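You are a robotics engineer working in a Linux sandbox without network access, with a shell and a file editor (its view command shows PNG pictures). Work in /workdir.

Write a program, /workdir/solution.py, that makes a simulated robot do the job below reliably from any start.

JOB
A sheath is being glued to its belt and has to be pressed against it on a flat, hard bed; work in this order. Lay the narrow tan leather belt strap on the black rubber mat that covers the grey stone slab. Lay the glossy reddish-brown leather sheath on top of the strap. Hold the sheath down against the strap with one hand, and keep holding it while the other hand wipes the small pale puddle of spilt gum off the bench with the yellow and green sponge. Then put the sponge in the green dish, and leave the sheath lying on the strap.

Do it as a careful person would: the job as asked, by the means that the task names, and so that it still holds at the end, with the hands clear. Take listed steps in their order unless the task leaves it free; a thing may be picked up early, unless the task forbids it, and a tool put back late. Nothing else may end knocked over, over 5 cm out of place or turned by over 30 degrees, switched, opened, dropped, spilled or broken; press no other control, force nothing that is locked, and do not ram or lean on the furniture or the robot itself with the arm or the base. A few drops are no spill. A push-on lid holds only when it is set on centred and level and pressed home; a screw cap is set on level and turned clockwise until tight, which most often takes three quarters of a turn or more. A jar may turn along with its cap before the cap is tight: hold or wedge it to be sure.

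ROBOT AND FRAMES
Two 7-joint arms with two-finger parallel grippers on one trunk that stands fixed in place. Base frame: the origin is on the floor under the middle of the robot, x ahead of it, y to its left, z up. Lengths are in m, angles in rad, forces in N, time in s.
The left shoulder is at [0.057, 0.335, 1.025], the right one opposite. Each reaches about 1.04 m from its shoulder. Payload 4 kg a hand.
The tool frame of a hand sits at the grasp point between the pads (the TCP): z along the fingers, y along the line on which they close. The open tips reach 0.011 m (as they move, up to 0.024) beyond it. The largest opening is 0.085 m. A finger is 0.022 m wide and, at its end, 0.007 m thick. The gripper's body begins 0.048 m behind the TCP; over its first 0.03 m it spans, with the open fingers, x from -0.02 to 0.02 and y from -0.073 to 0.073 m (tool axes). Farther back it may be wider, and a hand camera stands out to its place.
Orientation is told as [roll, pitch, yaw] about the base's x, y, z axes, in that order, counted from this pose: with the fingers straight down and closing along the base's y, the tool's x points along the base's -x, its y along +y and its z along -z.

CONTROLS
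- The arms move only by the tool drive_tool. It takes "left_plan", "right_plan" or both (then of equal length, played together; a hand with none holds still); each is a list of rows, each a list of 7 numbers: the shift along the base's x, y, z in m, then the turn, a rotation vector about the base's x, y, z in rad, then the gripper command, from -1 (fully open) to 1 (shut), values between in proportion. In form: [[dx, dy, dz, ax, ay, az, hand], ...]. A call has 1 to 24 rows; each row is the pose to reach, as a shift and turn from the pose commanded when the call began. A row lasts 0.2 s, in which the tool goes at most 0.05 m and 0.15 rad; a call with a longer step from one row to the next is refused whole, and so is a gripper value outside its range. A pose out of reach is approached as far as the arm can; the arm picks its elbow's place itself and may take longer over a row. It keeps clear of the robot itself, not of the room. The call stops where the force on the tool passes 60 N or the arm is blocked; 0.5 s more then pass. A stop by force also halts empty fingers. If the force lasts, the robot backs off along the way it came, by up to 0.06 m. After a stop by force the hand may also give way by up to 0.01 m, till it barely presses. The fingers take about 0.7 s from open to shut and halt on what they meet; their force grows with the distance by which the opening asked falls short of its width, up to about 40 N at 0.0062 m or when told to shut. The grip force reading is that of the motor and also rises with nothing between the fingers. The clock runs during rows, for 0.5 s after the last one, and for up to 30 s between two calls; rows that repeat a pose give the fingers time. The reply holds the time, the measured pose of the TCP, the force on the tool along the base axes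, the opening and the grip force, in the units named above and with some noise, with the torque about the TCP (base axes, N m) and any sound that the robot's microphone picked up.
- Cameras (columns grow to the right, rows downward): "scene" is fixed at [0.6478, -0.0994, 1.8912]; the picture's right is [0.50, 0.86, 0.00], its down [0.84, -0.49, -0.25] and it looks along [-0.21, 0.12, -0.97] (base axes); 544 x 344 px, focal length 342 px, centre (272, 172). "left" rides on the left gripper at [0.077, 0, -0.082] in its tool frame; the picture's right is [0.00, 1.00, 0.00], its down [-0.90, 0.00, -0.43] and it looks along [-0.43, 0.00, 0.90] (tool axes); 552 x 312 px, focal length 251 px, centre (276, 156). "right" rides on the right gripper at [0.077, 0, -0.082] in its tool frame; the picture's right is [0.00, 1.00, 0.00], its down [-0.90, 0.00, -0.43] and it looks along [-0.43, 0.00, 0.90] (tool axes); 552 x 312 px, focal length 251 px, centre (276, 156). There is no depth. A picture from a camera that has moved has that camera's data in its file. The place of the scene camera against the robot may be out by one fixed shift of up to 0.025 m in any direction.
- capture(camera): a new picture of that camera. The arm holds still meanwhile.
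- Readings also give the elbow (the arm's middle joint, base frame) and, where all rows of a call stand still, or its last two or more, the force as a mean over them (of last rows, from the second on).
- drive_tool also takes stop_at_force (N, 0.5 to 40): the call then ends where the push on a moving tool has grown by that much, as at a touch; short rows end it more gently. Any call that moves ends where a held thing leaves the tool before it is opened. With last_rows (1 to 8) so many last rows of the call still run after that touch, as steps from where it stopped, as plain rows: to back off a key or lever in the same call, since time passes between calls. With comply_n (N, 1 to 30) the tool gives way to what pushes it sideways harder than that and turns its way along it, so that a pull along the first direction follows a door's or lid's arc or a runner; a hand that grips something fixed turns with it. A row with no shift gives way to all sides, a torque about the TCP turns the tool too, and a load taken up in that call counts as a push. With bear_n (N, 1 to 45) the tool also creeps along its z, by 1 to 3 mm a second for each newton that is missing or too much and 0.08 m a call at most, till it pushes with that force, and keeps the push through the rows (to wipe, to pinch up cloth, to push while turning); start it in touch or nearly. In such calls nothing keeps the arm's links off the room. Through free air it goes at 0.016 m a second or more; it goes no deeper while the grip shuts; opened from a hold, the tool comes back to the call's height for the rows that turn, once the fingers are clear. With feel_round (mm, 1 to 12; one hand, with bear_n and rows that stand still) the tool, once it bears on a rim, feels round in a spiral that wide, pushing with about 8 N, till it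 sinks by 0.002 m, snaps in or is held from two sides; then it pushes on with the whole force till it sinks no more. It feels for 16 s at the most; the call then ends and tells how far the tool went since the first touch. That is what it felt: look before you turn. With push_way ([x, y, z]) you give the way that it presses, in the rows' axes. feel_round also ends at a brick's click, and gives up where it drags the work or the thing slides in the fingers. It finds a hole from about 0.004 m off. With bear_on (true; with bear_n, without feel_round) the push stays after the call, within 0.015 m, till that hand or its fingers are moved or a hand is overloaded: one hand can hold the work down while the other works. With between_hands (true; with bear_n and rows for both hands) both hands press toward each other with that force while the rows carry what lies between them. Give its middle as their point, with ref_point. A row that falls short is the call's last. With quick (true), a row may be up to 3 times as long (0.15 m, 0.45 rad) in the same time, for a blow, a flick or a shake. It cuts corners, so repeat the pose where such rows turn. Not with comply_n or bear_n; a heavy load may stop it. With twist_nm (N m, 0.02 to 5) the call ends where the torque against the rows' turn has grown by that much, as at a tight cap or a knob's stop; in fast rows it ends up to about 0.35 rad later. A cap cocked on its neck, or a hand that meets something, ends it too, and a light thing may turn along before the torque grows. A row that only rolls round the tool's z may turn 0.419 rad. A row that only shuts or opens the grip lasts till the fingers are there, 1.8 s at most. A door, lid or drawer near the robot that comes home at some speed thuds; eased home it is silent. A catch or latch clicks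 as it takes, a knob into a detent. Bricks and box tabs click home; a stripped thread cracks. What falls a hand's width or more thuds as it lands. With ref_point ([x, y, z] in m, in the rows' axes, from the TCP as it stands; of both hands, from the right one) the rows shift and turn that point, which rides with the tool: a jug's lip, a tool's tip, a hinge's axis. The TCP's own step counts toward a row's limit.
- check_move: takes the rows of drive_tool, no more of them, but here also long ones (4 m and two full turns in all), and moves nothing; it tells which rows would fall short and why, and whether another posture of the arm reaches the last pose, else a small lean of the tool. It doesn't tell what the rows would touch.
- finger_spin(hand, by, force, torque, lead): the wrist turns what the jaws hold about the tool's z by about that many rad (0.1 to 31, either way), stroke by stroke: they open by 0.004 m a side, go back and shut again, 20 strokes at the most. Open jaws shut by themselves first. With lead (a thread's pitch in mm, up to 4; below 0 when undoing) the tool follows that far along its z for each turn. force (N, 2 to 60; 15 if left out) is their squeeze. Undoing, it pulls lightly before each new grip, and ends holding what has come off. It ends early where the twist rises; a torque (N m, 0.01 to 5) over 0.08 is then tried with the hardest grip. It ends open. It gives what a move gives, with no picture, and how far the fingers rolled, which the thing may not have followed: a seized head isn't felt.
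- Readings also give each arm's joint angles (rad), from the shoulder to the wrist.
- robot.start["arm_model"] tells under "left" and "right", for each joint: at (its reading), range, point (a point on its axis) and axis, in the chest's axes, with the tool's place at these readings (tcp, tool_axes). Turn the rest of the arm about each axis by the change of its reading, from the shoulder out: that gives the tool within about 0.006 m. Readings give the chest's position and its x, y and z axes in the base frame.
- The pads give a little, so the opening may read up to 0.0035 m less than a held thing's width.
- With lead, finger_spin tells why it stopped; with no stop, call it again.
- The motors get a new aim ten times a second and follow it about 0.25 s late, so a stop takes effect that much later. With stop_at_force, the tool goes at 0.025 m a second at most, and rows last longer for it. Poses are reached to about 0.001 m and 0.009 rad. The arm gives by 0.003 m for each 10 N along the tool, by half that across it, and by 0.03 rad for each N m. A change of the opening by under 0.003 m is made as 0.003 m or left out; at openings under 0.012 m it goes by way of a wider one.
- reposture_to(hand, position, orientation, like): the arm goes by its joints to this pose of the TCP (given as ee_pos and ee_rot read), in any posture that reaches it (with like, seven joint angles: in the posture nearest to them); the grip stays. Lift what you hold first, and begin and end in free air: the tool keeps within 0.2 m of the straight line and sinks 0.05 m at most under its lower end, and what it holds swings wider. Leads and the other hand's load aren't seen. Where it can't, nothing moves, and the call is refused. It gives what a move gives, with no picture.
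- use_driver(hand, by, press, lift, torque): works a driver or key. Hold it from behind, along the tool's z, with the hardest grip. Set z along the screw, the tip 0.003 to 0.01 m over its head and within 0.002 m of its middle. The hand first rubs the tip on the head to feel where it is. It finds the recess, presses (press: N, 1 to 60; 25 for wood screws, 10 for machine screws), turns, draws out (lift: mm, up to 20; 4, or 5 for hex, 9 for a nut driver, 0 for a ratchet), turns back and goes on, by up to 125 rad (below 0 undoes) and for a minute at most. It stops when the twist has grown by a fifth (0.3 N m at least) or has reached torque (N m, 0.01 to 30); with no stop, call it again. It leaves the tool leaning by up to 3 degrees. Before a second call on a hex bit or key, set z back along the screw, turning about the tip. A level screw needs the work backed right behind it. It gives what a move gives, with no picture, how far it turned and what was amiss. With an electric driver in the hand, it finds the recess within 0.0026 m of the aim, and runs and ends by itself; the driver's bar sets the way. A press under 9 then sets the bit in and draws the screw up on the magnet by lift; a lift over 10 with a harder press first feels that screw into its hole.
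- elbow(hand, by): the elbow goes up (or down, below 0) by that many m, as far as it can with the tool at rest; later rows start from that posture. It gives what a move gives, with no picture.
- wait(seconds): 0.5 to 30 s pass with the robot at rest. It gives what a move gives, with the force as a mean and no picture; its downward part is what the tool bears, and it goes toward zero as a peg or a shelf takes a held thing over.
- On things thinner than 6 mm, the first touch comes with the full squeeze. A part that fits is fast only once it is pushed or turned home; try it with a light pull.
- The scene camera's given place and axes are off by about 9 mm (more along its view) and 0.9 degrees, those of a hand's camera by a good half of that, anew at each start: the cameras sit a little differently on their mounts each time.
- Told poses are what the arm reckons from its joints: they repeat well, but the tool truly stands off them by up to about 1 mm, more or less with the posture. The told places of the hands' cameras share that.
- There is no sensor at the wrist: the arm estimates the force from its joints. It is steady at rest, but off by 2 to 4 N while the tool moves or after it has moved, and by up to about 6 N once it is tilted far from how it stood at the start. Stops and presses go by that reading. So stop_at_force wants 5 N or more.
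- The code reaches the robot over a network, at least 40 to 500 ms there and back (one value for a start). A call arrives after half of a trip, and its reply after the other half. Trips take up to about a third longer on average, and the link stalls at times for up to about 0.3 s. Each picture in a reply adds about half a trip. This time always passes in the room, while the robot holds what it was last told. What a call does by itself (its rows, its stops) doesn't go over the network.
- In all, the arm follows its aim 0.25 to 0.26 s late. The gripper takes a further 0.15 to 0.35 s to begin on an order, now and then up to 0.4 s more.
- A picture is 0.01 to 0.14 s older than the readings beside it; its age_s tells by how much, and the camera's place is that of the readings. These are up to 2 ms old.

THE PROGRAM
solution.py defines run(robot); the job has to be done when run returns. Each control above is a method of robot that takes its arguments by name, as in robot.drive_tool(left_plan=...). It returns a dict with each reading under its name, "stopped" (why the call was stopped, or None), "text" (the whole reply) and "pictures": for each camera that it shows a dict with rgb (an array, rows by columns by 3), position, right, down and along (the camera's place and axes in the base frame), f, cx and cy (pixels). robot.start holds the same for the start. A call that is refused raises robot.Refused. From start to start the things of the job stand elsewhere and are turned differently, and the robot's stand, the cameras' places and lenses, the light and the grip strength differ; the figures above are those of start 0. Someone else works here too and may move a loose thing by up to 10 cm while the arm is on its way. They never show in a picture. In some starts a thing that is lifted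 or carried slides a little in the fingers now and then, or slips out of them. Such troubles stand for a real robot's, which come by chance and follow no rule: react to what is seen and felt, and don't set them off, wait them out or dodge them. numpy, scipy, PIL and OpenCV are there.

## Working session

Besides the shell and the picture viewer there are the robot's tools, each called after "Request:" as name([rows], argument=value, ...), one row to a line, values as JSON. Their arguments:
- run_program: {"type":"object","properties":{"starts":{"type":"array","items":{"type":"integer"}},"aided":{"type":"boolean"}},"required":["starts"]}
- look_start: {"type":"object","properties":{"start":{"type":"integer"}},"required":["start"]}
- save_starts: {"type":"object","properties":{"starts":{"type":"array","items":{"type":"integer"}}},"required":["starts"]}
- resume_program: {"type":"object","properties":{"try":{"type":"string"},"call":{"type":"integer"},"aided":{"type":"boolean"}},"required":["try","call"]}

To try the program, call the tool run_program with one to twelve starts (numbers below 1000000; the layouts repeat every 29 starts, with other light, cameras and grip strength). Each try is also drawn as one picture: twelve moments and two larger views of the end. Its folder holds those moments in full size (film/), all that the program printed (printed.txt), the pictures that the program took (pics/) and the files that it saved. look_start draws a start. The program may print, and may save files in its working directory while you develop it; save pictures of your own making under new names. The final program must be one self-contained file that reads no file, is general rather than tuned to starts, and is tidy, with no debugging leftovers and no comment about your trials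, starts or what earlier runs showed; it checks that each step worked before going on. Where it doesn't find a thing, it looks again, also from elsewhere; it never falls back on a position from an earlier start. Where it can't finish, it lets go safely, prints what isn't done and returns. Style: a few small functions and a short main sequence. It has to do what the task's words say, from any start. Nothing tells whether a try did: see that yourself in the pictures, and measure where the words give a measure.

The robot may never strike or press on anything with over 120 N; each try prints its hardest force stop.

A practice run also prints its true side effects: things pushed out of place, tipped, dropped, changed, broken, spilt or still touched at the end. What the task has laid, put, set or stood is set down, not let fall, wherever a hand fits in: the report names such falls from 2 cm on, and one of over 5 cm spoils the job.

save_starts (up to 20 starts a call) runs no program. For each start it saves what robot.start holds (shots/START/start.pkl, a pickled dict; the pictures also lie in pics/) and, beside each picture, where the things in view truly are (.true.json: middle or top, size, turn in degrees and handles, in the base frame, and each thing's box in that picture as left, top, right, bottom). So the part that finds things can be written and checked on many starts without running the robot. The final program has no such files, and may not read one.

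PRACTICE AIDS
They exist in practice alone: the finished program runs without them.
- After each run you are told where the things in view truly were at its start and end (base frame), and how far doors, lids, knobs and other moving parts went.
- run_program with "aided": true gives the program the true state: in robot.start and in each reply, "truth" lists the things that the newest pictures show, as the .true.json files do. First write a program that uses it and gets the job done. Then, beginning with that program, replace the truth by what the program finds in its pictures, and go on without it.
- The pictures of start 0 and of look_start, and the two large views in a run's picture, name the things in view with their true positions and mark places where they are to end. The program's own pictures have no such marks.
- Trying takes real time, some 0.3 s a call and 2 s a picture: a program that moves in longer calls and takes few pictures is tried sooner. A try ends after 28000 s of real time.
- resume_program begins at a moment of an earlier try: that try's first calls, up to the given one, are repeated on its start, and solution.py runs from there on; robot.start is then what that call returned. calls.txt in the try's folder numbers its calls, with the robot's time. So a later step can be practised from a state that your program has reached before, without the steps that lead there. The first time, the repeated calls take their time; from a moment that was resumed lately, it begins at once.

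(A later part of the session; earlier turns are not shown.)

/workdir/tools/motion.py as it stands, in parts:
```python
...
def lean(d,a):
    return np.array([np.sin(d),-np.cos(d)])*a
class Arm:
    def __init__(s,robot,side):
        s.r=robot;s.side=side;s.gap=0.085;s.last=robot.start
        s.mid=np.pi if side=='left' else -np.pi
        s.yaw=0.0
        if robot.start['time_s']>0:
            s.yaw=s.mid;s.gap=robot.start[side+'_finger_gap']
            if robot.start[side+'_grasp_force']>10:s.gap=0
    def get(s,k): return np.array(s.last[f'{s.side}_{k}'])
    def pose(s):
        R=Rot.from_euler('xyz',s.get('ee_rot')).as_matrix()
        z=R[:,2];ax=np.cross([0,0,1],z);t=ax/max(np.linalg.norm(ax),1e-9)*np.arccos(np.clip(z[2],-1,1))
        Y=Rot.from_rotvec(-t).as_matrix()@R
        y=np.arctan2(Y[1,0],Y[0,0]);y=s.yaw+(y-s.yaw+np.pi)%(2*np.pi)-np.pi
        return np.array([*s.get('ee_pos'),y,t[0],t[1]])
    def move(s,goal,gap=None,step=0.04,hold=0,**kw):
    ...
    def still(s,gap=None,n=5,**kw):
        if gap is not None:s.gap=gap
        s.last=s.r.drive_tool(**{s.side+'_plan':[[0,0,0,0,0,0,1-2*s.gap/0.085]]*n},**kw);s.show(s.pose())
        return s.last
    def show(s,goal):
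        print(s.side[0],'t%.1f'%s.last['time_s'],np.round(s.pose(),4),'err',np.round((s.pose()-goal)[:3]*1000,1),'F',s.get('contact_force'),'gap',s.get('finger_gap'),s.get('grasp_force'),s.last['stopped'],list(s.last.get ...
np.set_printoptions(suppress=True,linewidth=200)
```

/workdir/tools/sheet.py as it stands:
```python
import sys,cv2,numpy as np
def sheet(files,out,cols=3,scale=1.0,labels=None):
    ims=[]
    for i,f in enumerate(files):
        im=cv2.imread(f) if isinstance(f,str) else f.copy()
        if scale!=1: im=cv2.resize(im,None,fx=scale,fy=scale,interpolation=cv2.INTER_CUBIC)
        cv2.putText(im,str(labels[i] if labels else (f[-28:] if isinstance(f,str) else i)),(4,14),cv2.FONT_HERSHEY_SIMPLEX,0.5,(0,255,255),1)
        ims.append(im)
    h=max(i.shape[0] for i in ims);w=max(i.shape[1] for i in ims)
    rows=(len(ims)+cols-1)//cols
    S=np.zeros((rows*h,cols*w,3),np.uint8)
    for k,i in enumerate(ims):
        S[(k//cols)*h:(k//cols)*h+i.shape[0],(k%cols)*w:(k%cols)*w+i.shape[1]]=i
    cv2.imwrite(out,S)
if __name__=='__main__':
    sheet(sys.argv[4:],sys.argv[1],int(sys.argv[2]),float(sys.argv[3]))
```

View /workdir/view/a.png

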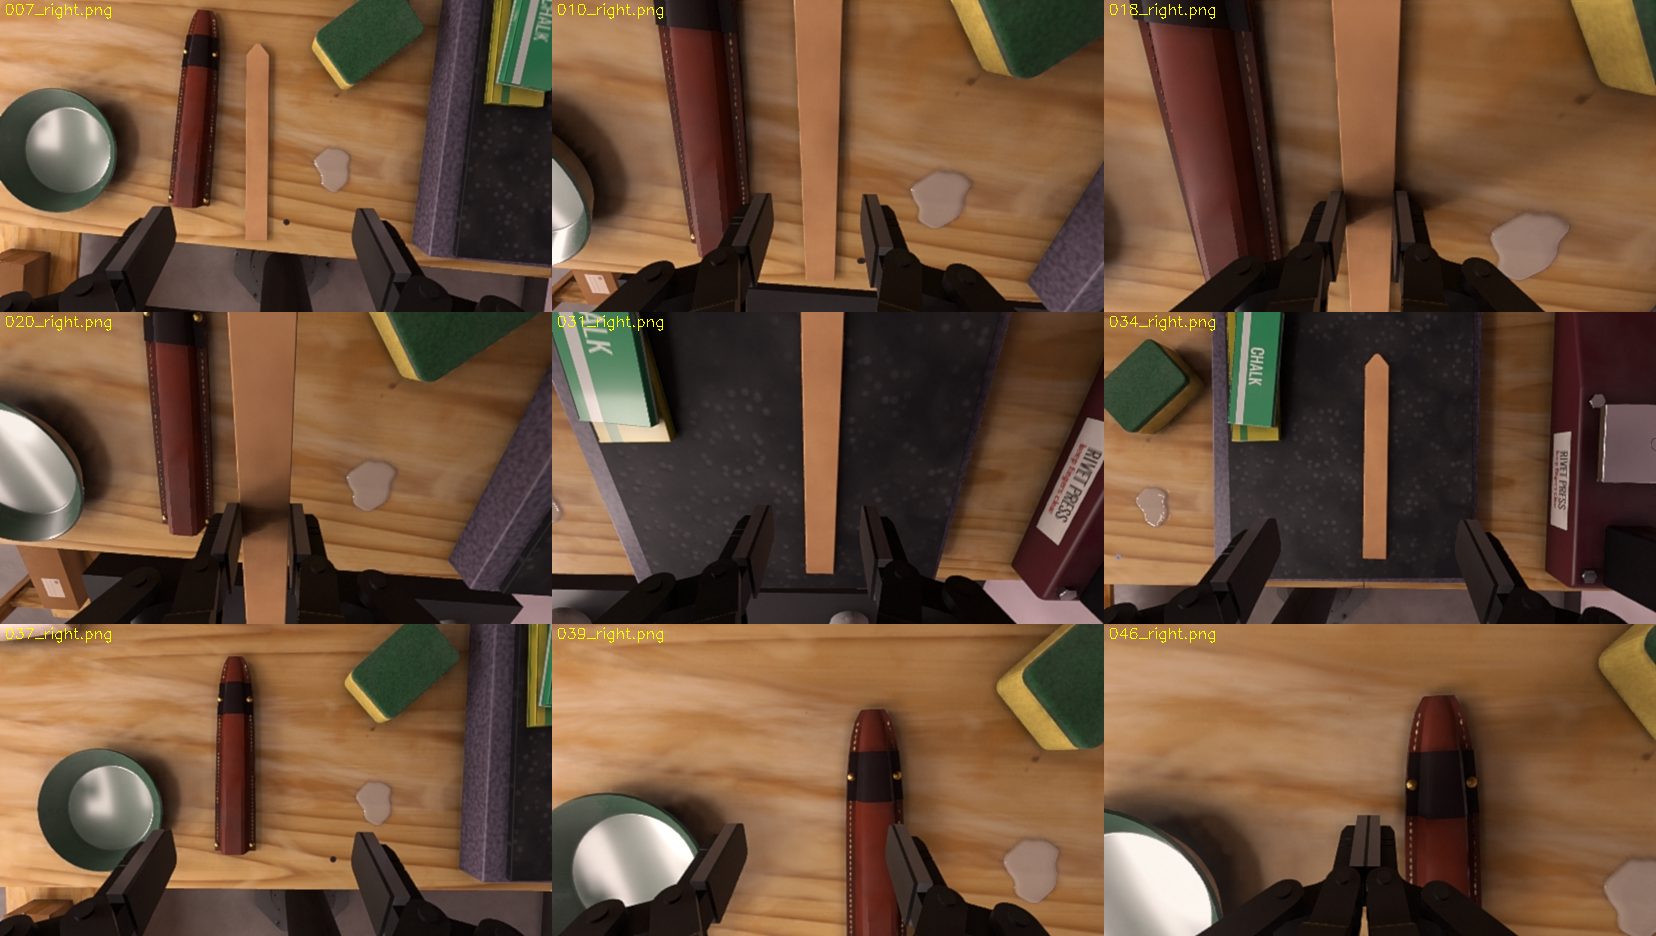

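```bash
cd /workdir; sed -n 24,30p runs/003_start0/calls.txt; sed -i "s/s.last\['stopped'\],list(s.last.get('pictures',{})))/str(s.last['stopped'])[:70])/" tools/motion.py; cat tools/motion.py > solution.py; cat >> solution.py <<'E'
def run(robot):
    T={t['name']:t for t in robot.start.get('truth',[])}
    R=Arm(robot,'right');L=Arm(robot,'left')
    def cap(c,n):
        r=robot.capture(camera=c)
        for t in r['truth']:
            T[t['name']]=t
            if t['name']==n:print('   ',c,{k:v for k,v in t.items() if k not in('box','size','name')})
        print('     rF',r['right_contact_force'],r.get('right_still pressing with'))
        return r
    g=[0.572,-0.265]
    S='russet sheath'
    R.move([0.5,0.14,1.09,-np.pi,*lean(0,0.4)],gap=0.07);cap('right',S)
    for k in range(2):
        st=T[S];c=np.array(st['centre']);y=np.radians((st['yaw']+90)%180-90)
        c[0]-=0.015
        t=lean(y,0.3)
        R.move([c[0],c[1],0.99,y-np.pi,*t],gap=0.07);cap('right',S)
    R.move([c[0],c[1],0.955,y-np.pi,*t])
    R.move([c[0],c[1],0.92,y-np.pi,*t],step=0.003,stop_at_force=6)
    p=R.pose();p[2]+=0.004;R.move(p)
    R.still(gap=0.0);cap('right',S)
    p=R.pose();p[2]=1.02;R.move(p,step=0.02);cap('right',S)
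    R.move([*g,1.02,-np.pi,*lean(0,0.3)]);cap('right',S)
    R.move([*g,0.995,-np.pi,*lean(0,0.3)])
    R.move([*g,0.96,-np.pi,*lean(0,0.3)],step=0.003,stop_at_force=6);cap('right',S)
    R.still(gap=0.06)
    R.move([*g,1.03,-np.pi,*lean(0,0.3)])
    R.move([g[0]-0.04,g[1],1.12,-np.pi,*lean(0,0.4)]);cap('right',S)
    R.move([*g,1.02,-np.pi,0,0],gap=0.0)
    R.move([*g,0.97,-np.pi,0,0],step=0.003,stop_at_force=6)
    r=R.still(bear_n=12,bear_on=True,n=8);cap('right',S)
    S='sponge'
    L.move([0.55,0.08,1.10,np.pi-0.6,*lean(-0.6,0.4)]);cap('left',S)
    for k in range(2):
        c=np.array(T[S]['centre']);q=np.array(T[S]['corners']);e=max(q[1]-q[0],q[2]-q[1],key=lambda v:np.hypot(*v[:2]))
        y=(np.arctan2(e[1],e[0])+0.6+np.pi/2)%np.pi-np.pi/2-0.6
        t=lean(y,0.2)
        L.move([c[0],c[1],1.0,y+np.pi,*t]);cap('left',S)
    L.move([c[0],c[1],0.94,y+np.pi,*t],step=0.01);cap('left',S)
    for gp in(0.06,0.054,0.048,0.042):
        L.still(gap=gp)
    cap('left',S)
    L.move([c[0],c[1],1.0,y+np.pi,*t],step=0.01);cap('left',S)
    pd=np.array([0.508,0.022])
    L.move([pd[0]-0.03,pd[1],1.0,np.pi,*lean(0,0.2)]);cap('left',S)
    L.move([pd[0]-0.03,pd[1],0.955,np.pi,*lean(0,0.2)])
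    L.move([pd[0]-0.03,pd[1],0.925,np.pi,*lean(0,0.2)],step=0.003,stop_at_force=6);cap('left',S)
    p=L.pose();p[0]+=0.06
    L.move(p,step=0.01,bear_n=6,push_way=[0,0,-1]);cap('left',S)
    p=L.pose();p[2]+=0.08;p[0]-=0.08;L.move(p);cap('left',S);cap('scene',S)
E
```

```text
24 38.0 s drive_tool
25 39.2 s drive_tool
26 39.5 s capture
27 41.1 s drive_tool
28 41.4 s capture
29 41.8 s capture
30 44.9 s drive_tool
```

Request:
resume_program(try="003_start0", call=27, aided=true)

```text
start 0: the program crashed; ended at 45 s after 2 calls; force stops 0; side effects: none; picture: runs/004_start0/film.png
truly, at the start (base frame, m): leather strap middle [0.528, 0.109, 0.912], turned 5.0 degrees; pounding mat middle [0.622, -0.235, 0.948], turned -179.0 degrees; russet sheath middle [0.56, 0.18, 0.919], turned 180.0 degrees; sponge middle [0.651, 0.005, 0.926]; green dish middle [0.499, 0.32, 0.922], turned 81.0 degrees; pack of chalk middle [0.665, -0.139, 0.963], turned 175.0 degrees; granite slab middle [0.625, -0.23, 0.927], turned 180.0 degrees; pack of tracing film middle [0.685, -0.132, 0.955], turned -178.0 degrees; glue bottle middle [0.711, 0.434, 0.929], turned -171.0 degrees; bag of blue beads middle [0.78, 0.259, 0.93]
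truly, at the end (base frame, m): leather strap middle [0.573, -0.265, 0.953], turned 0.0 degrees; pounding mat middle [0.622, -0.235, 0.948], turned -179.0 degrees; russet sheath middle [0.56, 0.18, 0.919], turned 180.0 degrees; sponge middle [0.651, 0.005, 0.926]; green dish middle [0.499, 0.32, 0.922], turned 81.0 degrees; bag of blue beads middle [0.78, 0.259, 0.93]; pack of chalk middle [0.665, -0.139, 0.963], turned 175.0 degrees; conditioner jar middle [0.817, 0.158, 0.937], turned 166.0 degrees; pack of tracing film middle [0.685, -0.132, 0.955], turned -178.0 degrees; bag of red beads middle [0.794, 0.018, 0.926]; glue bottle middle [0.711, 0.434, 0.929], turned -171.0 degrees; granite slab middle [0.625, -0.23, 0.927], turned 180.0 degrees; yellow note middle [0.676, 0.651, 0.911], its own corners [[0.698, 0.706, 0.91], [0.617, 0.663, 0.911], [0.653, 0.596, 0.91], [0.734, 0.639, 0.91]], 100% lying open; bag of brass beads middle [0.89, 0.239, 0.923]; yellow note middle [0.246, 0.73, 0.92], its own corners [[0.295, 0.76, 0.91], [0.195, 0.757, 0.91], [0.197, 0.699, 0.91], [0.297, 0.702, 0.91]], 87% lying open; water bowl middle [0.832, 0.4, 0.94], turned 180.0 degrees
truly, parts that move: press ram slides from 0 (shut) to 23 (open) mm: 0 at the start, 0 to 0 on the way, 0 at the end; press lever turns from 0 (shut) to 26 (open) degrees: -0 at the start, -0 to -0 on the way, -0 at the end
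r t44.1 [ 0.5005  0.1396  1.0892 -3.1416 -0.0076 -0.398 ] err [ 0.5 -0.4 -0.8] F [-0.4  0.   1. ] gap 0.07 0.0 None
    right {'centre': [0.56, 0.18, 0.919], 'yaw': 180.0, 'tilt': 0, 'foot_top_z': [0.91, 0.929]}
Traceback (most recent call last):
  File "solution.py", line 56, in run
    R.move([0.5,0.14,1.09,-np.pi,*lean(0,0.4)],gap=0.07);cap('right',S)
                                                         ~~~^^^^^^^^^^^
  File "solution.py", line 52, in cap
    print('     rF',r['right_contact_force'],r.get('right_still pressing with'))
                    ~^^^^^^^^^^^^^^^^^^^^^^^
KeyError: 'right_contact_force'
```

```bash
cd /workdir; sed -i "s/print('     rF',r\['right_contact_force'\],r.get('right_still pressing with'))/print('     rF',L.last['right_contact_force'],L.last.get('right_still pressing with'),[k for k in r if k!='truth'] if n=='x' else '')/" solution.py; sed -i "s/    g=\[0.572,-0.265\]/    g=[0.572,-0.265];cap('left','x')/" solution.py
```

```text
(no output)
```

Request:
resume_program(try="003_start0", call=27, aided=true)

```text
start 0: the program crashed; ended at 80 s after 28 calls; force stops 0; side effects: strap is still touched; picture: runs/005_start0/film.png
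truly, at the start (base frame, m): leather strap middle [0.528, 0.109, 0.912], turned 5.0 degrees; pounding mat middle [0.622, -0.235, 0.948], turned -179.0 degrees; russet sheath middle [0.56, 0.18, 0.919], turned 180.0 degrees; sponge middle [0.651, 0.005, 0.926]; green dish middle [0.499, 0.32, 0.922], turned 81.0 degrees; pack of chalk middle [0.665, -0.139, 0.963], turned 175.0 degrees; granite slab middle [0.625, -0.23, 0.927], turned 180.0 degrees; pack of tracing film middle [0.685, -0.132, 0.955], turned -178.0 degrees; glue bottle middle [0.711, 0.434, 0.929], turned -171.0 degrees; bag of blue beads middle [0.78, 0.259, 0.93]
truly, at the end (base frame, m): leather strap middle [0.574, -0.265, 0.952], turned 0.0 degrees; pounding mat middle [0.622, -0.235, 0.948], turned -179.0 degrees; russet sheath middle [0.509, 0.136, 0.919], turned -179.0 degrees; sponge middle [0.651, 0.005, 0.926]; green dish middle [0.499, 0.32, 0.922], turned 81.0 degrees; granite slab middle [0.625, -0.23, 0.927], turned 180.0 degrees; pack of chalk middle [0.665, -0.139, 0.963], turned 175.0 degrees; pack of tracing film middle [0.685, -0.132, 0.955], turned -178.0 degrees; press ram middle [0.59, -0.535, 1.123], slid to 0.0 (shut 0.0, open 0.023); bag of red beads middle [0.794, 0.018, 0.926]; glue bottle middle [0.711, 0.434, 0.929], turned -171.0 degrees; bag of wool pads middle [0.879, -0.05, 0.926]; yellow note middle [0.676, 0.651, 0.911], its own corners [[0.698, 0.706, 0.91], [0.617, 0.663, 0.911], [0.653, 0.596, 0.91], [0.734, 0.639, 0.91]], 100% lying open; yellow note middle [0.246, 0.73, 0.92], its own corners [[0.295, 0.76, 0.91], [0.195, 0.757, 0.91], [0.197, 0.699, 0.91], [0.297, 0.702, 0.91]], 87% lying open; bag of blue beads middle [0.78, 0.259, 0.93]
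truly, parts that move: press ram slides from 0 (shut) to 23 (open) mm: 0 at the start, 0 to 0 on the way, 0 at the end; press lever turns from 0 (shut) to 26 (open) degrees: -0 at the start, -0 to -0 on the way, -0 at the end
.1 -0.1] F [-0.4  1.3 -0.6] gap 0.0 28.0 None
    right {'centre': [0.509, 0.136, 0.919], 'yaw': -179.0, 'tilt': 0, 'foot_top_z': [0.91, 0.929]}
     rF [-0.6, -0.2, 0.1] None 
r t63.3 [ 0.5721 -0.2647  0.9956 -3.1469  0.0003 -0.305 ] err [0.1 0.3 0.6] F [ 0.1 -0.2  0.5] gap 0.0 27.9 None
r t65.5 [ 0.572  -0.2648  0.9805 -3.1469  0.0003 -0.304 ] err [ 0.   0.2 20.5] F [ 0.  -0.1  0.9] gap 0.0 29.9 stopped in row 7 (right hand): the force on the tool changed by as muc
    right {'centre': [0.509, 0.136, 0.919], 'yaw': -179.0, 'tilt': 0, 'foot_top_z': [0.91, 0.929]}
     rF [-0.6, -0.2, 0.1] None 
r t68.4 [ 0.5723 -0.265   0.9807 -3.1452 -0.0011 -0.302 ] err [0. 0. 0.] F [-0.3 -0.2  0. ] gap 0.0599 0.1 None
r t69.6 [ 0.5716 -0.2648  1.0299 -3.1452 -0.0011 -0.304 ] err [-0.4  0.2 -0.1] F [-0.1  1.3 -1.3] gap 0.0599 0.0 None
r t71.0 [ 0.5319 -0.2647  1.1196 -3.1358 -0.0015 -0.394 ] err [-0.1  0.3 -0.4] F [-0.4 -0.6  0. ] gap 0.0599 0.0 None
    right {'centre': [0.509, 0.136, 0.919], 'yaw': -179.0, 'tilt': 0, 'foot_top_z': [0.91, 0.929]}
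     rF [-0.6, -0.2, 0.1] None 
r t73.0 [ 0.5725 -0.266   1.0208 -3.14    0.002  -0.005 ] err [ 0.5 -1.   0.8] F [-1.1  0.9  0.5] gap 0.0 32.1 None
r t77.0 [ 0.5724 -0.2644  0.9782 -3.14    0.001  -0.002 ] err [0.4 0.6 8.2] F [-1.6  0.3  1.4] gap 0.0 29.9 stopped in row 17 (right hand): the force on the tool changed by as mu
r t79.6 [ 0.5725 -0.2646  0.9777 -3.14    0.004  -0.009 ] err [0. 0. 0.] F [-3.6  1.  13. ] gap 0.0 29.8 None
    right {'centre': [0.509, 0.136, 0.919], 'yaw': -179.0, 'tilt': 0, 'foot_top_z': [0.91, 0.929]}
     rF [-0.6, -0.2, 0.1] None 
Traceback (most recent call last):
  File "solution.py", line 77, in run
    L.move([0.55,0.08,1.10,np.pi-0.6,*lean(-0.6,0.4)]);cap('left',S)
    ~~~~~~^^^^^^^^^^^^^^^^^^^^^^^^^^^^^^^^^^^^^^^^^^^^
  File "solution.py", line 32, in move
    s.last=s.r.drive_tool(**{s.side+'_plan':[[float(v) for v in r] for r in rows]},**kw)
           ~~~~~~~~~~~~~~^^^^^^^^^^^^^^^^^^^^^^^^^^^^^^^^^^^^^^^^^^^^^^^^^^^^^^^^^^^^^^^
Refused: -1.0023529411764702 is not a number from -1 to 1
```

```bash
cd /workdir/runs/005_start0; grep -v "rF.*None $" printed.txt | head -22 | cut -c1-170; cd pics; ls *right.png | tr '\n' ' '; python3 /workdir/tools/sheet.py /workdir/view/a.png 3 1 $(ls *right.png | tail -n 9 | head -6)
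```

```text
     rF [-0.6, -0.2, 0.1] None ['stopped', 'text', 'taken', 'pictures']
r t44.5 [ 0.5003  0.1398  1.0904 -3.1438 -0.0037 -0.399 ] err [ 0.3 -0.2  0.4] F [-0.9 -0.8  0.2] gap 0.07 0.0 None
    right {'centre': [0.56, 0.18, 0.919], 'yaw': 180.0, 'tilt': 0, 'foot_top_z': [0.91, 0.929]}
r t46.5 [ 0.5454  0.1796  0.9896 -3.1396  0.0035 -0.297 ] err [ 0.4 -0.4 -0.4] F [-0.2  0.4 -0.7] gap 0.0697 0.1 None
    right {'centre': [0.515, 0.138, 0.919], 'yaw': -177.0, 'tilt': 0, 'foot_top_z': [0.91, 0.929]}
r t48.3 [ 0.4997  0.1388  0.9908 -3.0907  0.0175 -0.3045] err [-0.3  0.8  0.8] F [ 0.4  1.  -0.1] gap 0.07 0.0 None
    right {'centre': [0.515, 0.138, 0.919], 'yaw': -177.0, 'tilt': 0, 'foot_top_z': [0.91, 0.929]}
r t49.8 [ 0.4994  0.1374  0.9543 -3.0898  0.0107 -0.2998] err [-0.6 -0.6 -0.7] F [-0.8  0.  -1.2] gap 0.0697 0.0 None
r t52.8 [ 0.5003  0.138   0.929  -3.0916  0.011  -0.2978] err [0.3 0.  9. ] F [0.3 1.  2.2] gap 0.07 0.1 stopped in row 11 (right hand): the force on the tool changed by 
r t53.8 [ 0.5011  0.1378  0.9336 -3.0916  0.0111 -0.2998] err [ 0.8 -0.2  0.6] F [ 0.   1.7 -0.5] gap 0.07 0.0 None
r t56.3 [ 0.5008  0.1384  0.9343 -3.0913  0.0131 -0.2997] err [0. 0. 0.] F [0.5 1.6 2.7] gap 0.0436 39.3 None
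    right {'centre': [0.515, 0.14, 0.92], 'yaw': -178.0, 'tilt': 0, 'foot_top_z': [0.91, 0.929]}
r t58.4 [ 0.5002  0.1374  1.0155 -3.0904  0.0193 -0.3014] err [-0.6 -1.  -4.5] F [-0.4  1.4 -0.2] gap 0.02 2.5 stopped in row 5 (right hand): the held thing left the tool
    right {'centre': [0.509, 0.136, 0.919], 'yaw': -179.0, 'tilt': 0, 'foot_top_z': [0.91, 0.929]}
r t61.9 [ 0.5717 -0.2651  1.0199 -3.138   0.0011 -0.295 ] err [-0.3 -0.1 -0.1] F [-0.4  1.3 -0.6] gap 0.0 28.0 None
    right {'centre': [0.509, 0.136, 0.919], 'yaw': -179.0, 'tilt': 0, 'foot_top_z': [0.91, 0.929]}
r t63.3 [ 0.5721 -0.2647  0.9956 -3.1469  0.0003 -0.305 ] err [0.1 0.3 0.6] F [ 0.1 -0.2  0.5] gap 0.0 27.9 None
r t65.5 [ 0.572  -0.2648  0.9805 -3.1469  0.0003 -0.304 ] err [ 0.   0.2 20.5] F [ 0.  -0.1  0.9] gap 0.0 29.9 stopped in row 7 (right hand): the force on the tool change
    right {'centre': [0.509, 0.136, 0.919], 'yaw': -179.0, 'tilt': 0, 'foot_top_z': [0.91, 0.929]}
r t68.4 [ 0.5723 -0.265   0.9807 -3.1452 -0.0011 -0.302 ] err [0. 0. 0.] F [-0.3 -0.2  0. ] gap 0.0599 0.1 None
r t69.6 [ 0.5716 -0.2648  1.0299 -3.1452 -0.0011 -0.304 ] err [-0.4  0.2 -0.1] F [-0.1  1.3 -1.3] gap 0.0599 0.0 None
r t71.0 [ 0.5319 -0.2647  1.1196 -3.1358 -0.0015 -0.394 ] err [-0.1  0.3 -0.4] F [-0.4 -0.6  0. ] gap 0.0599 0.0 None
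039_right.png 041_right.png 043_right.png 050_right.png 052_right.png 055_right.png 058_right.png 063_right.png 068_right.png 
```

View /workdir/view/a.png

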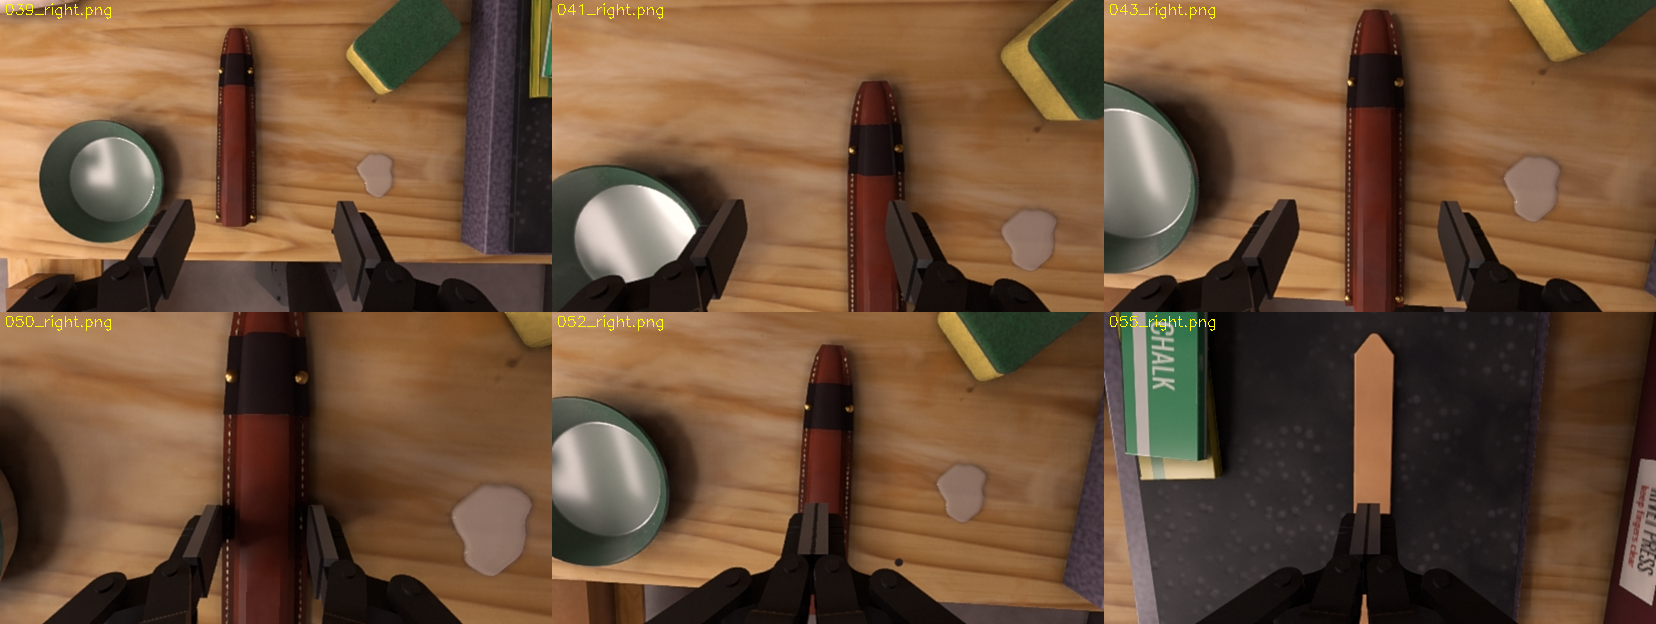

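```bash
cd /workdir; sed -i "s/s.gap=robot.start\[side+'_finger_gap'\]/s.gap=min(0.085,robot.start[side+'_finger_gap'])/" tools/motion.py; cat tools/motion.py > solution.py; cat >> solution.py <<'E'
def run(robot):
    T={t['name']:t for t in robot.start.get('truth',[])}
    R=Arm(robot,'right');L=Arm(robot,'left')
    def cap(c,n):
        r=robot.capture(camera=c)
        for t in r['truth']:
            T[t['name']]=t
            if t['name']==n:print('   ',c,{k:v for k,v in t.items() if k not in('box','size','name')},L.last['right_contact_force'],L.last.get('right_still pressing with'))
        return r
    g=[0.572,-0.265]
    S='russet sheath'
    R.move([0.5,0.14,1.09,-np.pi,*lean(0,0.4)],gap=0.07);cap('right',S)
    for tr in range(4):
      for k in range(2):
        st=T[S];c=np.array(st['centre']);y=np.radians((st['yaw']+90)%180-90)
        c[0]-=0.01
        t=lean(y,0.3 if tr<2 else 0.0)
        R.move([c[0],c[1],0.99,y-np.pi,*t],gap=0.06);cap('right',S)
      R.move([c[0],c[1],0.945,y-np.pi,*t])
      R.move([c[0],c[1],0.92,y-np.pi,*t],step=0.003,stop_at_force=6)
      p=R.pose();p[2]+=0.002;R.move(p)
      R.still(gap=0.0);cap('right',S)
      p=R.pose();p[2]=1.02;r=R.move(p,step=0.02);cap('right',S)
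      if not r['stopped']:break
    t=lean(0,np.hypot(*t))
    R.move([*g,1.02,-np.pi,*t]);cap('right',S)
    R.move([*g,0.995,-np.pi,*t])
    R.move([*g,0.96,-np.pi,*t],step=0.003,stop_at_force=6);cap('right',S)
    R.still(gap=0.06)
    R.move([*g,1.03,-np.pi,*t])
    R.move([g[0]-0.04,g[1],1.12,-np.pi,*lean(0,0.4)]);cap('right',S)
    R.move([*g,1.02,-np.pi,0,0],gap=0.0)
    R.move([*g,0.97,-np.pi,0,0],step=0.003,stop_at_force=6)
    r=R.still(bear_n=12,bear_on=True,n=8);cap('right',S)
    S='sponge'
    L.move([0.55,0.08,1.10,np.pi-0.6,*lean(-0.6,0.4)]);cap('left',S)
    for k in range(2):
        c=np.array(T[S]['centre']);q=np.array(T[S]['corners']);e=max(q[1]-q[0],q[2]-q[1],key=lambda v:np.hypot(*v[:2]))
        y=(np.arctan2(e[1],e[0])+0.6+np.pi/2)%np.pi-np.pi/2-0.6
        t=lean(y,0.2)
        L.move([c[0],c[1],1.0,y+np.pi,*t]);cap('left',S)
    L.move([c[0],c[1],0.94,y+np.pi,*t],step=0.01);cap('left',S)
    for gp in(0.06,0.054,0.048,0.042):
        L.still(gap=gp)
    cap('left',S)
    L.move([c[0],c[1],1.0,y+np.pi,*t],step=0.01);cap('left',S)
    pd=np.array([0.508,0.022])
    L.move([pd[0]-0.03,pd[1],1.0,np.pi,*lean(0,0.2)]);cap('left',S)
    L.move([pd[0]-0.03,pd[1],0.955,np.pi,*lean(0,0.2)])
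    L.move([pd[0]-0.03,pd[1],0.925,np.pi,*lean(0,0.2)],step=0.003,stop_at_force=6);cap('left',S)
    p=L.pose();p[0]+=0.06
    L.move(p,step=0.01,bear_n=6,push_way=[0,0,-1]);cap('left',S)
    p=L.pose();p[2]+=0.08;p[0]-=0.08;L.move(p);cap('left',S);cap('scene',S)
E
```

```text
(no output)
```

Request:
resume_program(try="003_start0", call=27, aided=true)

```text
start 0: the program ran to its end; ended at 114 s after 51 calls; force stops 0; side effects: russet sheath is still touched; sponge is still touched; picture: runs/006_start0/film.png
truly, at the start (base frame, m): leather strap middle [0.528, 0.109, 0.912], turned 5.0 degrees; pounding mat middle [0.622, -0.235, 0.948], turned -179.0 degrees; russet sheath middle [0.56, 0.18, 0.919], turned 180.0 degrees; sponge middle [0.651, 0.005, 0.926]; green dish middle [0.499, 0.32, 0.922], turned 81.0 degrees; pack of chalk middle [0.665, -0.139, 0.963], turned 175.0 degrees; granite slab middle [0.625, -0.23, 0.927], turned 180.0 degrees; pack of tracing film middle [0.685, -0.132, 0.955], turned -178.0 degrees; glue bottle middle [0.711, 0.434, 0.929], turned -171.0 degrees; bag of blue beads middle [0.78, 0.259, 0.93]
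truly, at the end (base frame, m): leather strap middle [0.573, -0.265, 0.953], turned 0.0 degrees; pounding mat middle [0.622, -0.235, 0.948], turned -179.0 degrees; russet sheath middle [0.584, -0.264, 0.964], turned 180.0 degrees; sponge middle [0.46, 0.023, 0.997]; green dish middle [0.499, 0.32, 0.922], turned 81.0 degrees; granite slab middle [0.625, -0.23, 0.927], turned 180.0 degrees; pack of chalk middle [0.665, -0.139, 0.963], turned 175.0 degrees; pack of tracing film middle [0.685, -0.132, 0.955], turned -178.0 degrees; press ram middle [0.59, -0.535, 1.123], slid to 0.0 (shut 0.0, open 0.023); bag of red beads middle [0.794, 0.018, 0.926]; bag of wool pads middle [0.879, -0.05, 0.926]; conditioner jar middle [0.817, 0.158, 0.937], turned 166.0 degrees; bag of blue beads middle [0.78, 0.259, 0.93]
truly, parts that move: press ram slides from 0 (shut) to 23 (open) mm: 0 at the start, 0 to 0 on the way, 0 at the end; press lever turns from 0 (shut) to 26 (open) degrees: -0 at the start, -0 to -0 on the way, -0 at the end
03  2.3085 -0.1543 -0.1336] err [0. 0. 0.] F [-0.4 -1.   2.6] gap 0.0589 3.6 None
l t95.0 [ 0.6512  0.0054  0.9413  2.3086 -0.1536 -0.1343] err [0. 0. 0.] F [-2.6  0.3  4.5] gap 0.0533 5.3 None
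l t97.0 [ 0.651   0.0055  0.9416  2.3086 -0.1558 -0.1363] err [0. 0. 0.] F [-2.9  0.7  4.3] gap 0.0472 6.9 None
l t99.1 [ 0.651   0.0054  0.9429  2.3086 -0.1573 -0.1377] err [0. 0. 0.] F [-2.4  0.3  4.9] gap 0.0412 8.7 None
    left {'centre': [0.652, 0.005, 0.926], 'corners': [[0.659, -0.048, 0.913], [0.704, -0.007, 0.914], [0.646, 0.058, 0.914], [0.6, 0.016, 0.914]], 'top_z': 0.942} [-2.9, 0.3, 11.6] 12
l t101.7 [ 0.6514  0.0049  0.9964  2.3088 -0.1471 -0.1311] err [ 0.4 -0.1 -3.6] F [-0.6  0.4 -1.3] gap 0.0409 6.7 None
    left {'centre': [0.653, 0.004, 0.975], 'corners': [[0.659, -0.048, 0.962], [0.705, -0.005, 0.963], [0.647, 0.058, 0.963], [0.601, 0.015, 0.963]], 'top_z': 0.994} [-3.2, 0.3, 11.9] 12
l t104.6 [ 0.4778  0.022   1.0009  3.1474  0.0031 -0.203 ] err [-0.2  0.   0.9] F [-0.4  0.7 -1.5] gap 0.0409 6.5 None
    left {'centre': [0.48, 0.023, 0.979], 'corners': [[0.438, -0.009, 0.966], [0.523, -0.008, 0.966], [0.522, 0.055, 0.967], [0.437, 0.054, 0.967]], 'top_z': 0.998} [-2.9, 0.2, 11.7] 12
l t106.3 [ 0.4778  0.022   0.9542  3.1385  0.0043 -0.199 ] err [-0.2  0.  -0.8] F [-0.5  0.   1.1] gap 0.0409 6.9 None
l t108.5 [ 0.4789  0.0214  0.9439  3.1376 -0.0047 -0.201 ] err [ 0.9 -0.6 18.9] F [-0.7  0.1  2.4] gap 0.0412 7.8 stopped in row 7 (left hand): the force on the tool changed by as much
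    left {'centre': [0.481, 0.022, 0.926], 'corners': [[0.438, -0.009, 0.914], [0.525, -0.008, 0.913], [0.524, 0.053, 0.914], [0.438, 0.053, 0.914]], 'top_z': 0.942} [-2.7, 0.2, 11.9] 12
l t111.1 [ 0.5367  0.0204  0.9418  3.1418 -0.0019 -0.194 ] err [-2.2 -1.  -2.1] F [-5.2  0.9  4.2] gap 0.0412 8.5 None
    left {'centre': [0.537, 0.021, 0.926], 'corners': [[0.494, -0.01, 0.914], [0.58, -0.009, 0.938], [0.58, 0.052, 0.938], [0.493, 0.052, 0.914]], 'top_z': 0.943} [-2.6, 0.3, 11.6] 12
l t112.9 [ 0.4579  0.0222  1.0179  3.1432  0.0003 -0.198 ] err [ 1.2  1.8 -3.9] F [-0.8  0.8 -1.3] gap 0.0409 6.7 None
    left {'centre': [0.46, 0.023, 0.996], 'corners': [[0.418, -0.009, 0.984], [0.503, -0.008, 0.983], [0.502, 0.055, 0.985], [0.417, 0.054, 0.985]], 'top_z': 1.015} [-2.9, 0.3, 11.5] 12
    scene {'centre': [0.46, 0.023, 0.997], 'corners': [[0.418, -0.009, 0.984], [0.503, -0.008, 0.983], [0.502, 0.055, 0.985], [0.417, 0.054, 0.985]], 'top_z': 1.016} [-2.9, 0.3, 11.5] 12
```

```bash
cd /workdir/runs/006_start0; head -50 printed.txt | sed "s/'foot_top_z'//;s/\[-0.6, -0.2, 0.1\] None//" | cut -c1-150| tail -n +8; cd pics; python3 /workdir/tools/sheet.py /workdir/view/a.png 3 1 $(ls *right.png | tail -n 3) $(ls *left.png | tail -n 9| sed -n '1p;2p;5p;6p;9p') $(ls *scene.png | tail -1)
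```

```text
r t52.9 [ 0.5046  0.138   0.9315 -3.083   0.0176 -0.2995] err [-0.4  0.  11.5] F [0.7 1.7 2.1] gap 0.0599 0.4 stopped in row 8 (right hand): the force
r t53.8 [ 0.5045  0.1383  0.9337 -3.083   0.0176 -0.2995] err [-0.1  0.3  0.2] F [0.6 1.8 0.5] gap 0.0599 0.1 None
r t56.4 [ 0.5045  0.1381  0.9344 -3.0823  0.016  -0.3016] err [0. 0. 0.] F [-0.1  1.5  3.3] gap 0.0436 39.5 None
    right {'centre': [0.515, 0.14, 0.92], 'yaw': -177.0, 'tilt': 0, : [0.91, 0.929]} 
r t58.6 [ 0.504   0.1374  1.0191 -3.084   0.0173 -0.2995] err [-0.5 -0.7 -0.9] F [ 0.6  1.1 -1.4] gap 0.0436 39.0 None
    right {'centre': [0.514, 0.139, 1.004], 'yaw': -177.0, 'tilt': 0, : [0.994, 1.013]} 
r t62.1 [ 0.5721 -0.2654  1.0194 -3.1406  0.0042 -0.3   ] err [ 0.1 -0.4 -0.6] F [ 0.3  0.8 -1.5] gap 0.0436 39.6 None
    right {'centre': [0.583, -0.265, 1.005], 'yaw': 180.0, 'tilt': 0, : [0.995, 1.014]} 
r t63.5 [ 0.5721 -0.2642  0.9961 -3.1407 -0.0046 -0.297 ] err [0.1 0.8 1.1] F [-0.4  0.3 -0.9] gap 0.0436 38.9 None
r t66.1 [ 0.5729 -0.2644  0.9785 -3.1405 -0.0026 -0.3   ] err [ 0.9  0.6 18.5] F [-0.9  0.4  0.6] gap 0.0436 39.9 stopped in row 9 (right hand): the f
    right {'centre': [0.584, -0.264, 0.964], 'yaw': 180.0, 'tilt': 0, : [0.954, 0.973]} 
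r t68.6 [ 0.5729 -0.2644  0.9785 -3.1405 -0.0026 -0.3   ] err [0. 0. 0.] F [-0.7  0.6  0.5] gap 0.0599 0.1 None
r t69.8 [ 0.5715 -0.2655  1.03   -3.1413 -0.0019 -0.3   ] err [-0.5 -0.5  0. ] F [-0.3  1.3 -1.8] gap 0.0599 0.0 None
r t71.2 [ 0.5313 -0.2649  1.1207 -3.1492  0.0017 -0.4   ] err [-0.7  0.1  0.7] F [-0.4  0.6  0.2] gap 0.0599 0.0 None
    right {'centre': [0.584, -0.264, 0.964], 'yaw': 180.0, 'tilt': 0, : [0.954, 0.973]} 
r t73.7 [ 0.5727 -0.2649  1.019  -3.142   0.      0.002 ] err [ 0.7  0.1 -1. ] F [-0.4  1.5  0.1] gap 0.0 30.5 None
r t76.8 [ 0.5727 -0.2651  0.9946 -3.142   0.      0.002 ] err [ 0.7 -0.1 24.6] F [-1.7  0.3  1.8] gap 0.0 29.9 stopped in row 11 (right hand): the for
r t79.1 [ 0.5727 -0.2651  0.9944 -3.142   0.     -0.    ] err [0. 0. 0.] F [-3.4  0.  11.9] gap 0.0 30.2 None
    right {'centre': [0.584, -0.264, 0.964], 'yaw': 180.0, 'tilt': 0, : [0.954, 0.973]} 
l t82.9 [ 0.5501  0.0809  1.0999  2.5414 -0.2244 -0.3312] err [ 0.1  0.9 -0.1] F [-1.7  0.2 -1.5] gap 0.0851 0.1 None
    left {'centre': [0.651, 0.005, 0.926], 'corners': [[0.659, -0.049, 0.913], [0.703, -0.008, 0.913], [0.643, 0.058, 0.927], [0.599, 0.018, 0.913]], 
l t85.3 [ 0.6512  0.005   0.9993  2.3068 -0.1518 -0.1348] err [ 0.2  0.  -0.7] F [-1.9  1.4  0. ] gap 0.0851 0.0 None
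    left {'centre': [0.651, 0.005, 0.926], 'corners': [[0.659, -0.049, 0.913], [0.703, -0.008, 0.913], [0.643, 0.058, 0.927], [0.599, 0.018, 0.913]], 
l t87.4 [ 0.6502  0.0037  1.001   2.3073 -0.1425 -0.1332] err [-0.8 -1.3  1. ] F [-0.4  1.1 -0.5] gap 0.0851 0.1 None
    left {'centre': [0.651, 0.005, 0.926], 'corners': [[0.659, -0.049, 0.913], [0.703, -0.008, 0.913], [0.643, 0.058, 0.927], [0.599, 0.018, 0.913]], 
l t90.0 [ 0.6523  0.0058  0.9402  2.3105 -0.1533 -0.1332] err [1.3 0.8 0.2] F [-1.5  0.3  0.5] gap 0.0851 0.1 None
    left {'centre': [0.651, 0.005, 0.926], 'corners': [[0.659, -0.049, 0.913], [0.703, -0.008, 0.913], [0.643, 0.058, 0.927], [0.599, 0.018, 0.913]], 
l t92.8 [ 0.6509  0.0055  0.9403  2.3085 -0.1543 -0.1336] err [0. 0. 0.] F [-0.4 -1.   2.6] gap 0.0589 3.6 None
l t95.0 [ 0.6512  0.0054  0.9413  2.3086 -0.1536 -0.1343] err [0. 0. 0.] F [-2.6  0.3  4.5] gap 0.0533 5.3 None
l t97.0 [ 0.651   0.0055  0.9416  2.3086 -0.1558 -0.1363] err [0. 0. 0.] F [-2.9  0.7  4.3] gap 0.0472 6.9 None
l t99.1 [ 0.651   0.0054  0.9429  2.3086 -0.1573 -0.1377] err [0. 0. 0.] F [-2.4  0.3  4.9] gap 0.0412 8.7 None
    left {'centre': [0.652, 0.005, 0.926], 'corners': [[0.659, -0.048, 0.913], [0.704, -0.007, 0.914], [0.646, 0.058, 0.914], [0.6, 0.016, 0.914]], 't
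l t101.7 [ 0.6514  0.0049  0.9964  2.3088 -0.1471 -0.1311] err [ 0.4 -0.1 -3.6] F [-0.6  0.4 -1.3] gap 0.0409 6.7 None
    left {'centre': [0.653, 0.004, 0.975], 'corners': [[0.659, -0.048, 0.962], [0.705, -0.005, 0.963], [0.647, 0.058, 0.963], [0.601, 0.015, 0.963]], 
l t104.6 [ 0.4778  0.022   1.0009  3.1474  0.0031 -0.203 ] err [-0.2  0.   0.9] F [-0.4  0.7 -1.5] gap 0.0409 6.5 None
    left {'centre': [0.48, 0.023, 0.979], 'corners': [[0.438, -0.009, 0.966], [0.523, -0.008, 0.966], [0.522, 0.055, 0.967], [0.437, 0.054, 0.967]], '
l t106.3 [ 0.4778  0.022   0.9542  3.1385  0.0043 -0.199 ] err [-0.2  0.  -0.8] F [-0.5  0.   1.1] gap 0.0409 6.9 None
l t108.5 [ 0.4789  0.0214  0.9439  3.1376 -0.0047 -0.201 ] err [ 0.9 -0.6 18.9] F [-0.7  0.1  2.4] gap 0.0412 7.8 stopped in row 7 (left hand): the fo
    left {'centre': [0.481, 0.022, 0.926], 'corners': [[0.438, -0.009, 0.914], [0.525, -0.008, 0.913], [0.524, 0.053, 0.914], [0.438, 0.053, 0.914]], 
l t111.1 [ 0.5367  0.0204  0.9418  3.1418 -0.0019 -0.194 ] err [-2.2 -1.  -2.1] F [-5.2  0.9  4.2] gap 0.0412 8.5 None
    left {'centre': [0.537, 0.021, 0.926], 'corners': [[0.494, -0.01, 0.914], [0.58, -0.009, 0.938], [0.58, 0.052, 0.938], [0.493, 0.052, 0.914]], 'to
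l t112.9 [ 0.4579  0.0222  1.0179  3.1432  0.0003 -0.198 ] err [ 1.2  1.8 -3.9] F [-0.8  0.8 -1.3] gap 0.0409 6.7 None
    left {'centre': [0.46, 0.023, 0.996], 'corners': [[0.418, -0.009, 0.984], [0.503, -0.008, 0.983], [0.502, 0.055, 0.985], [0.417, 0.054, 0.985]], '
```

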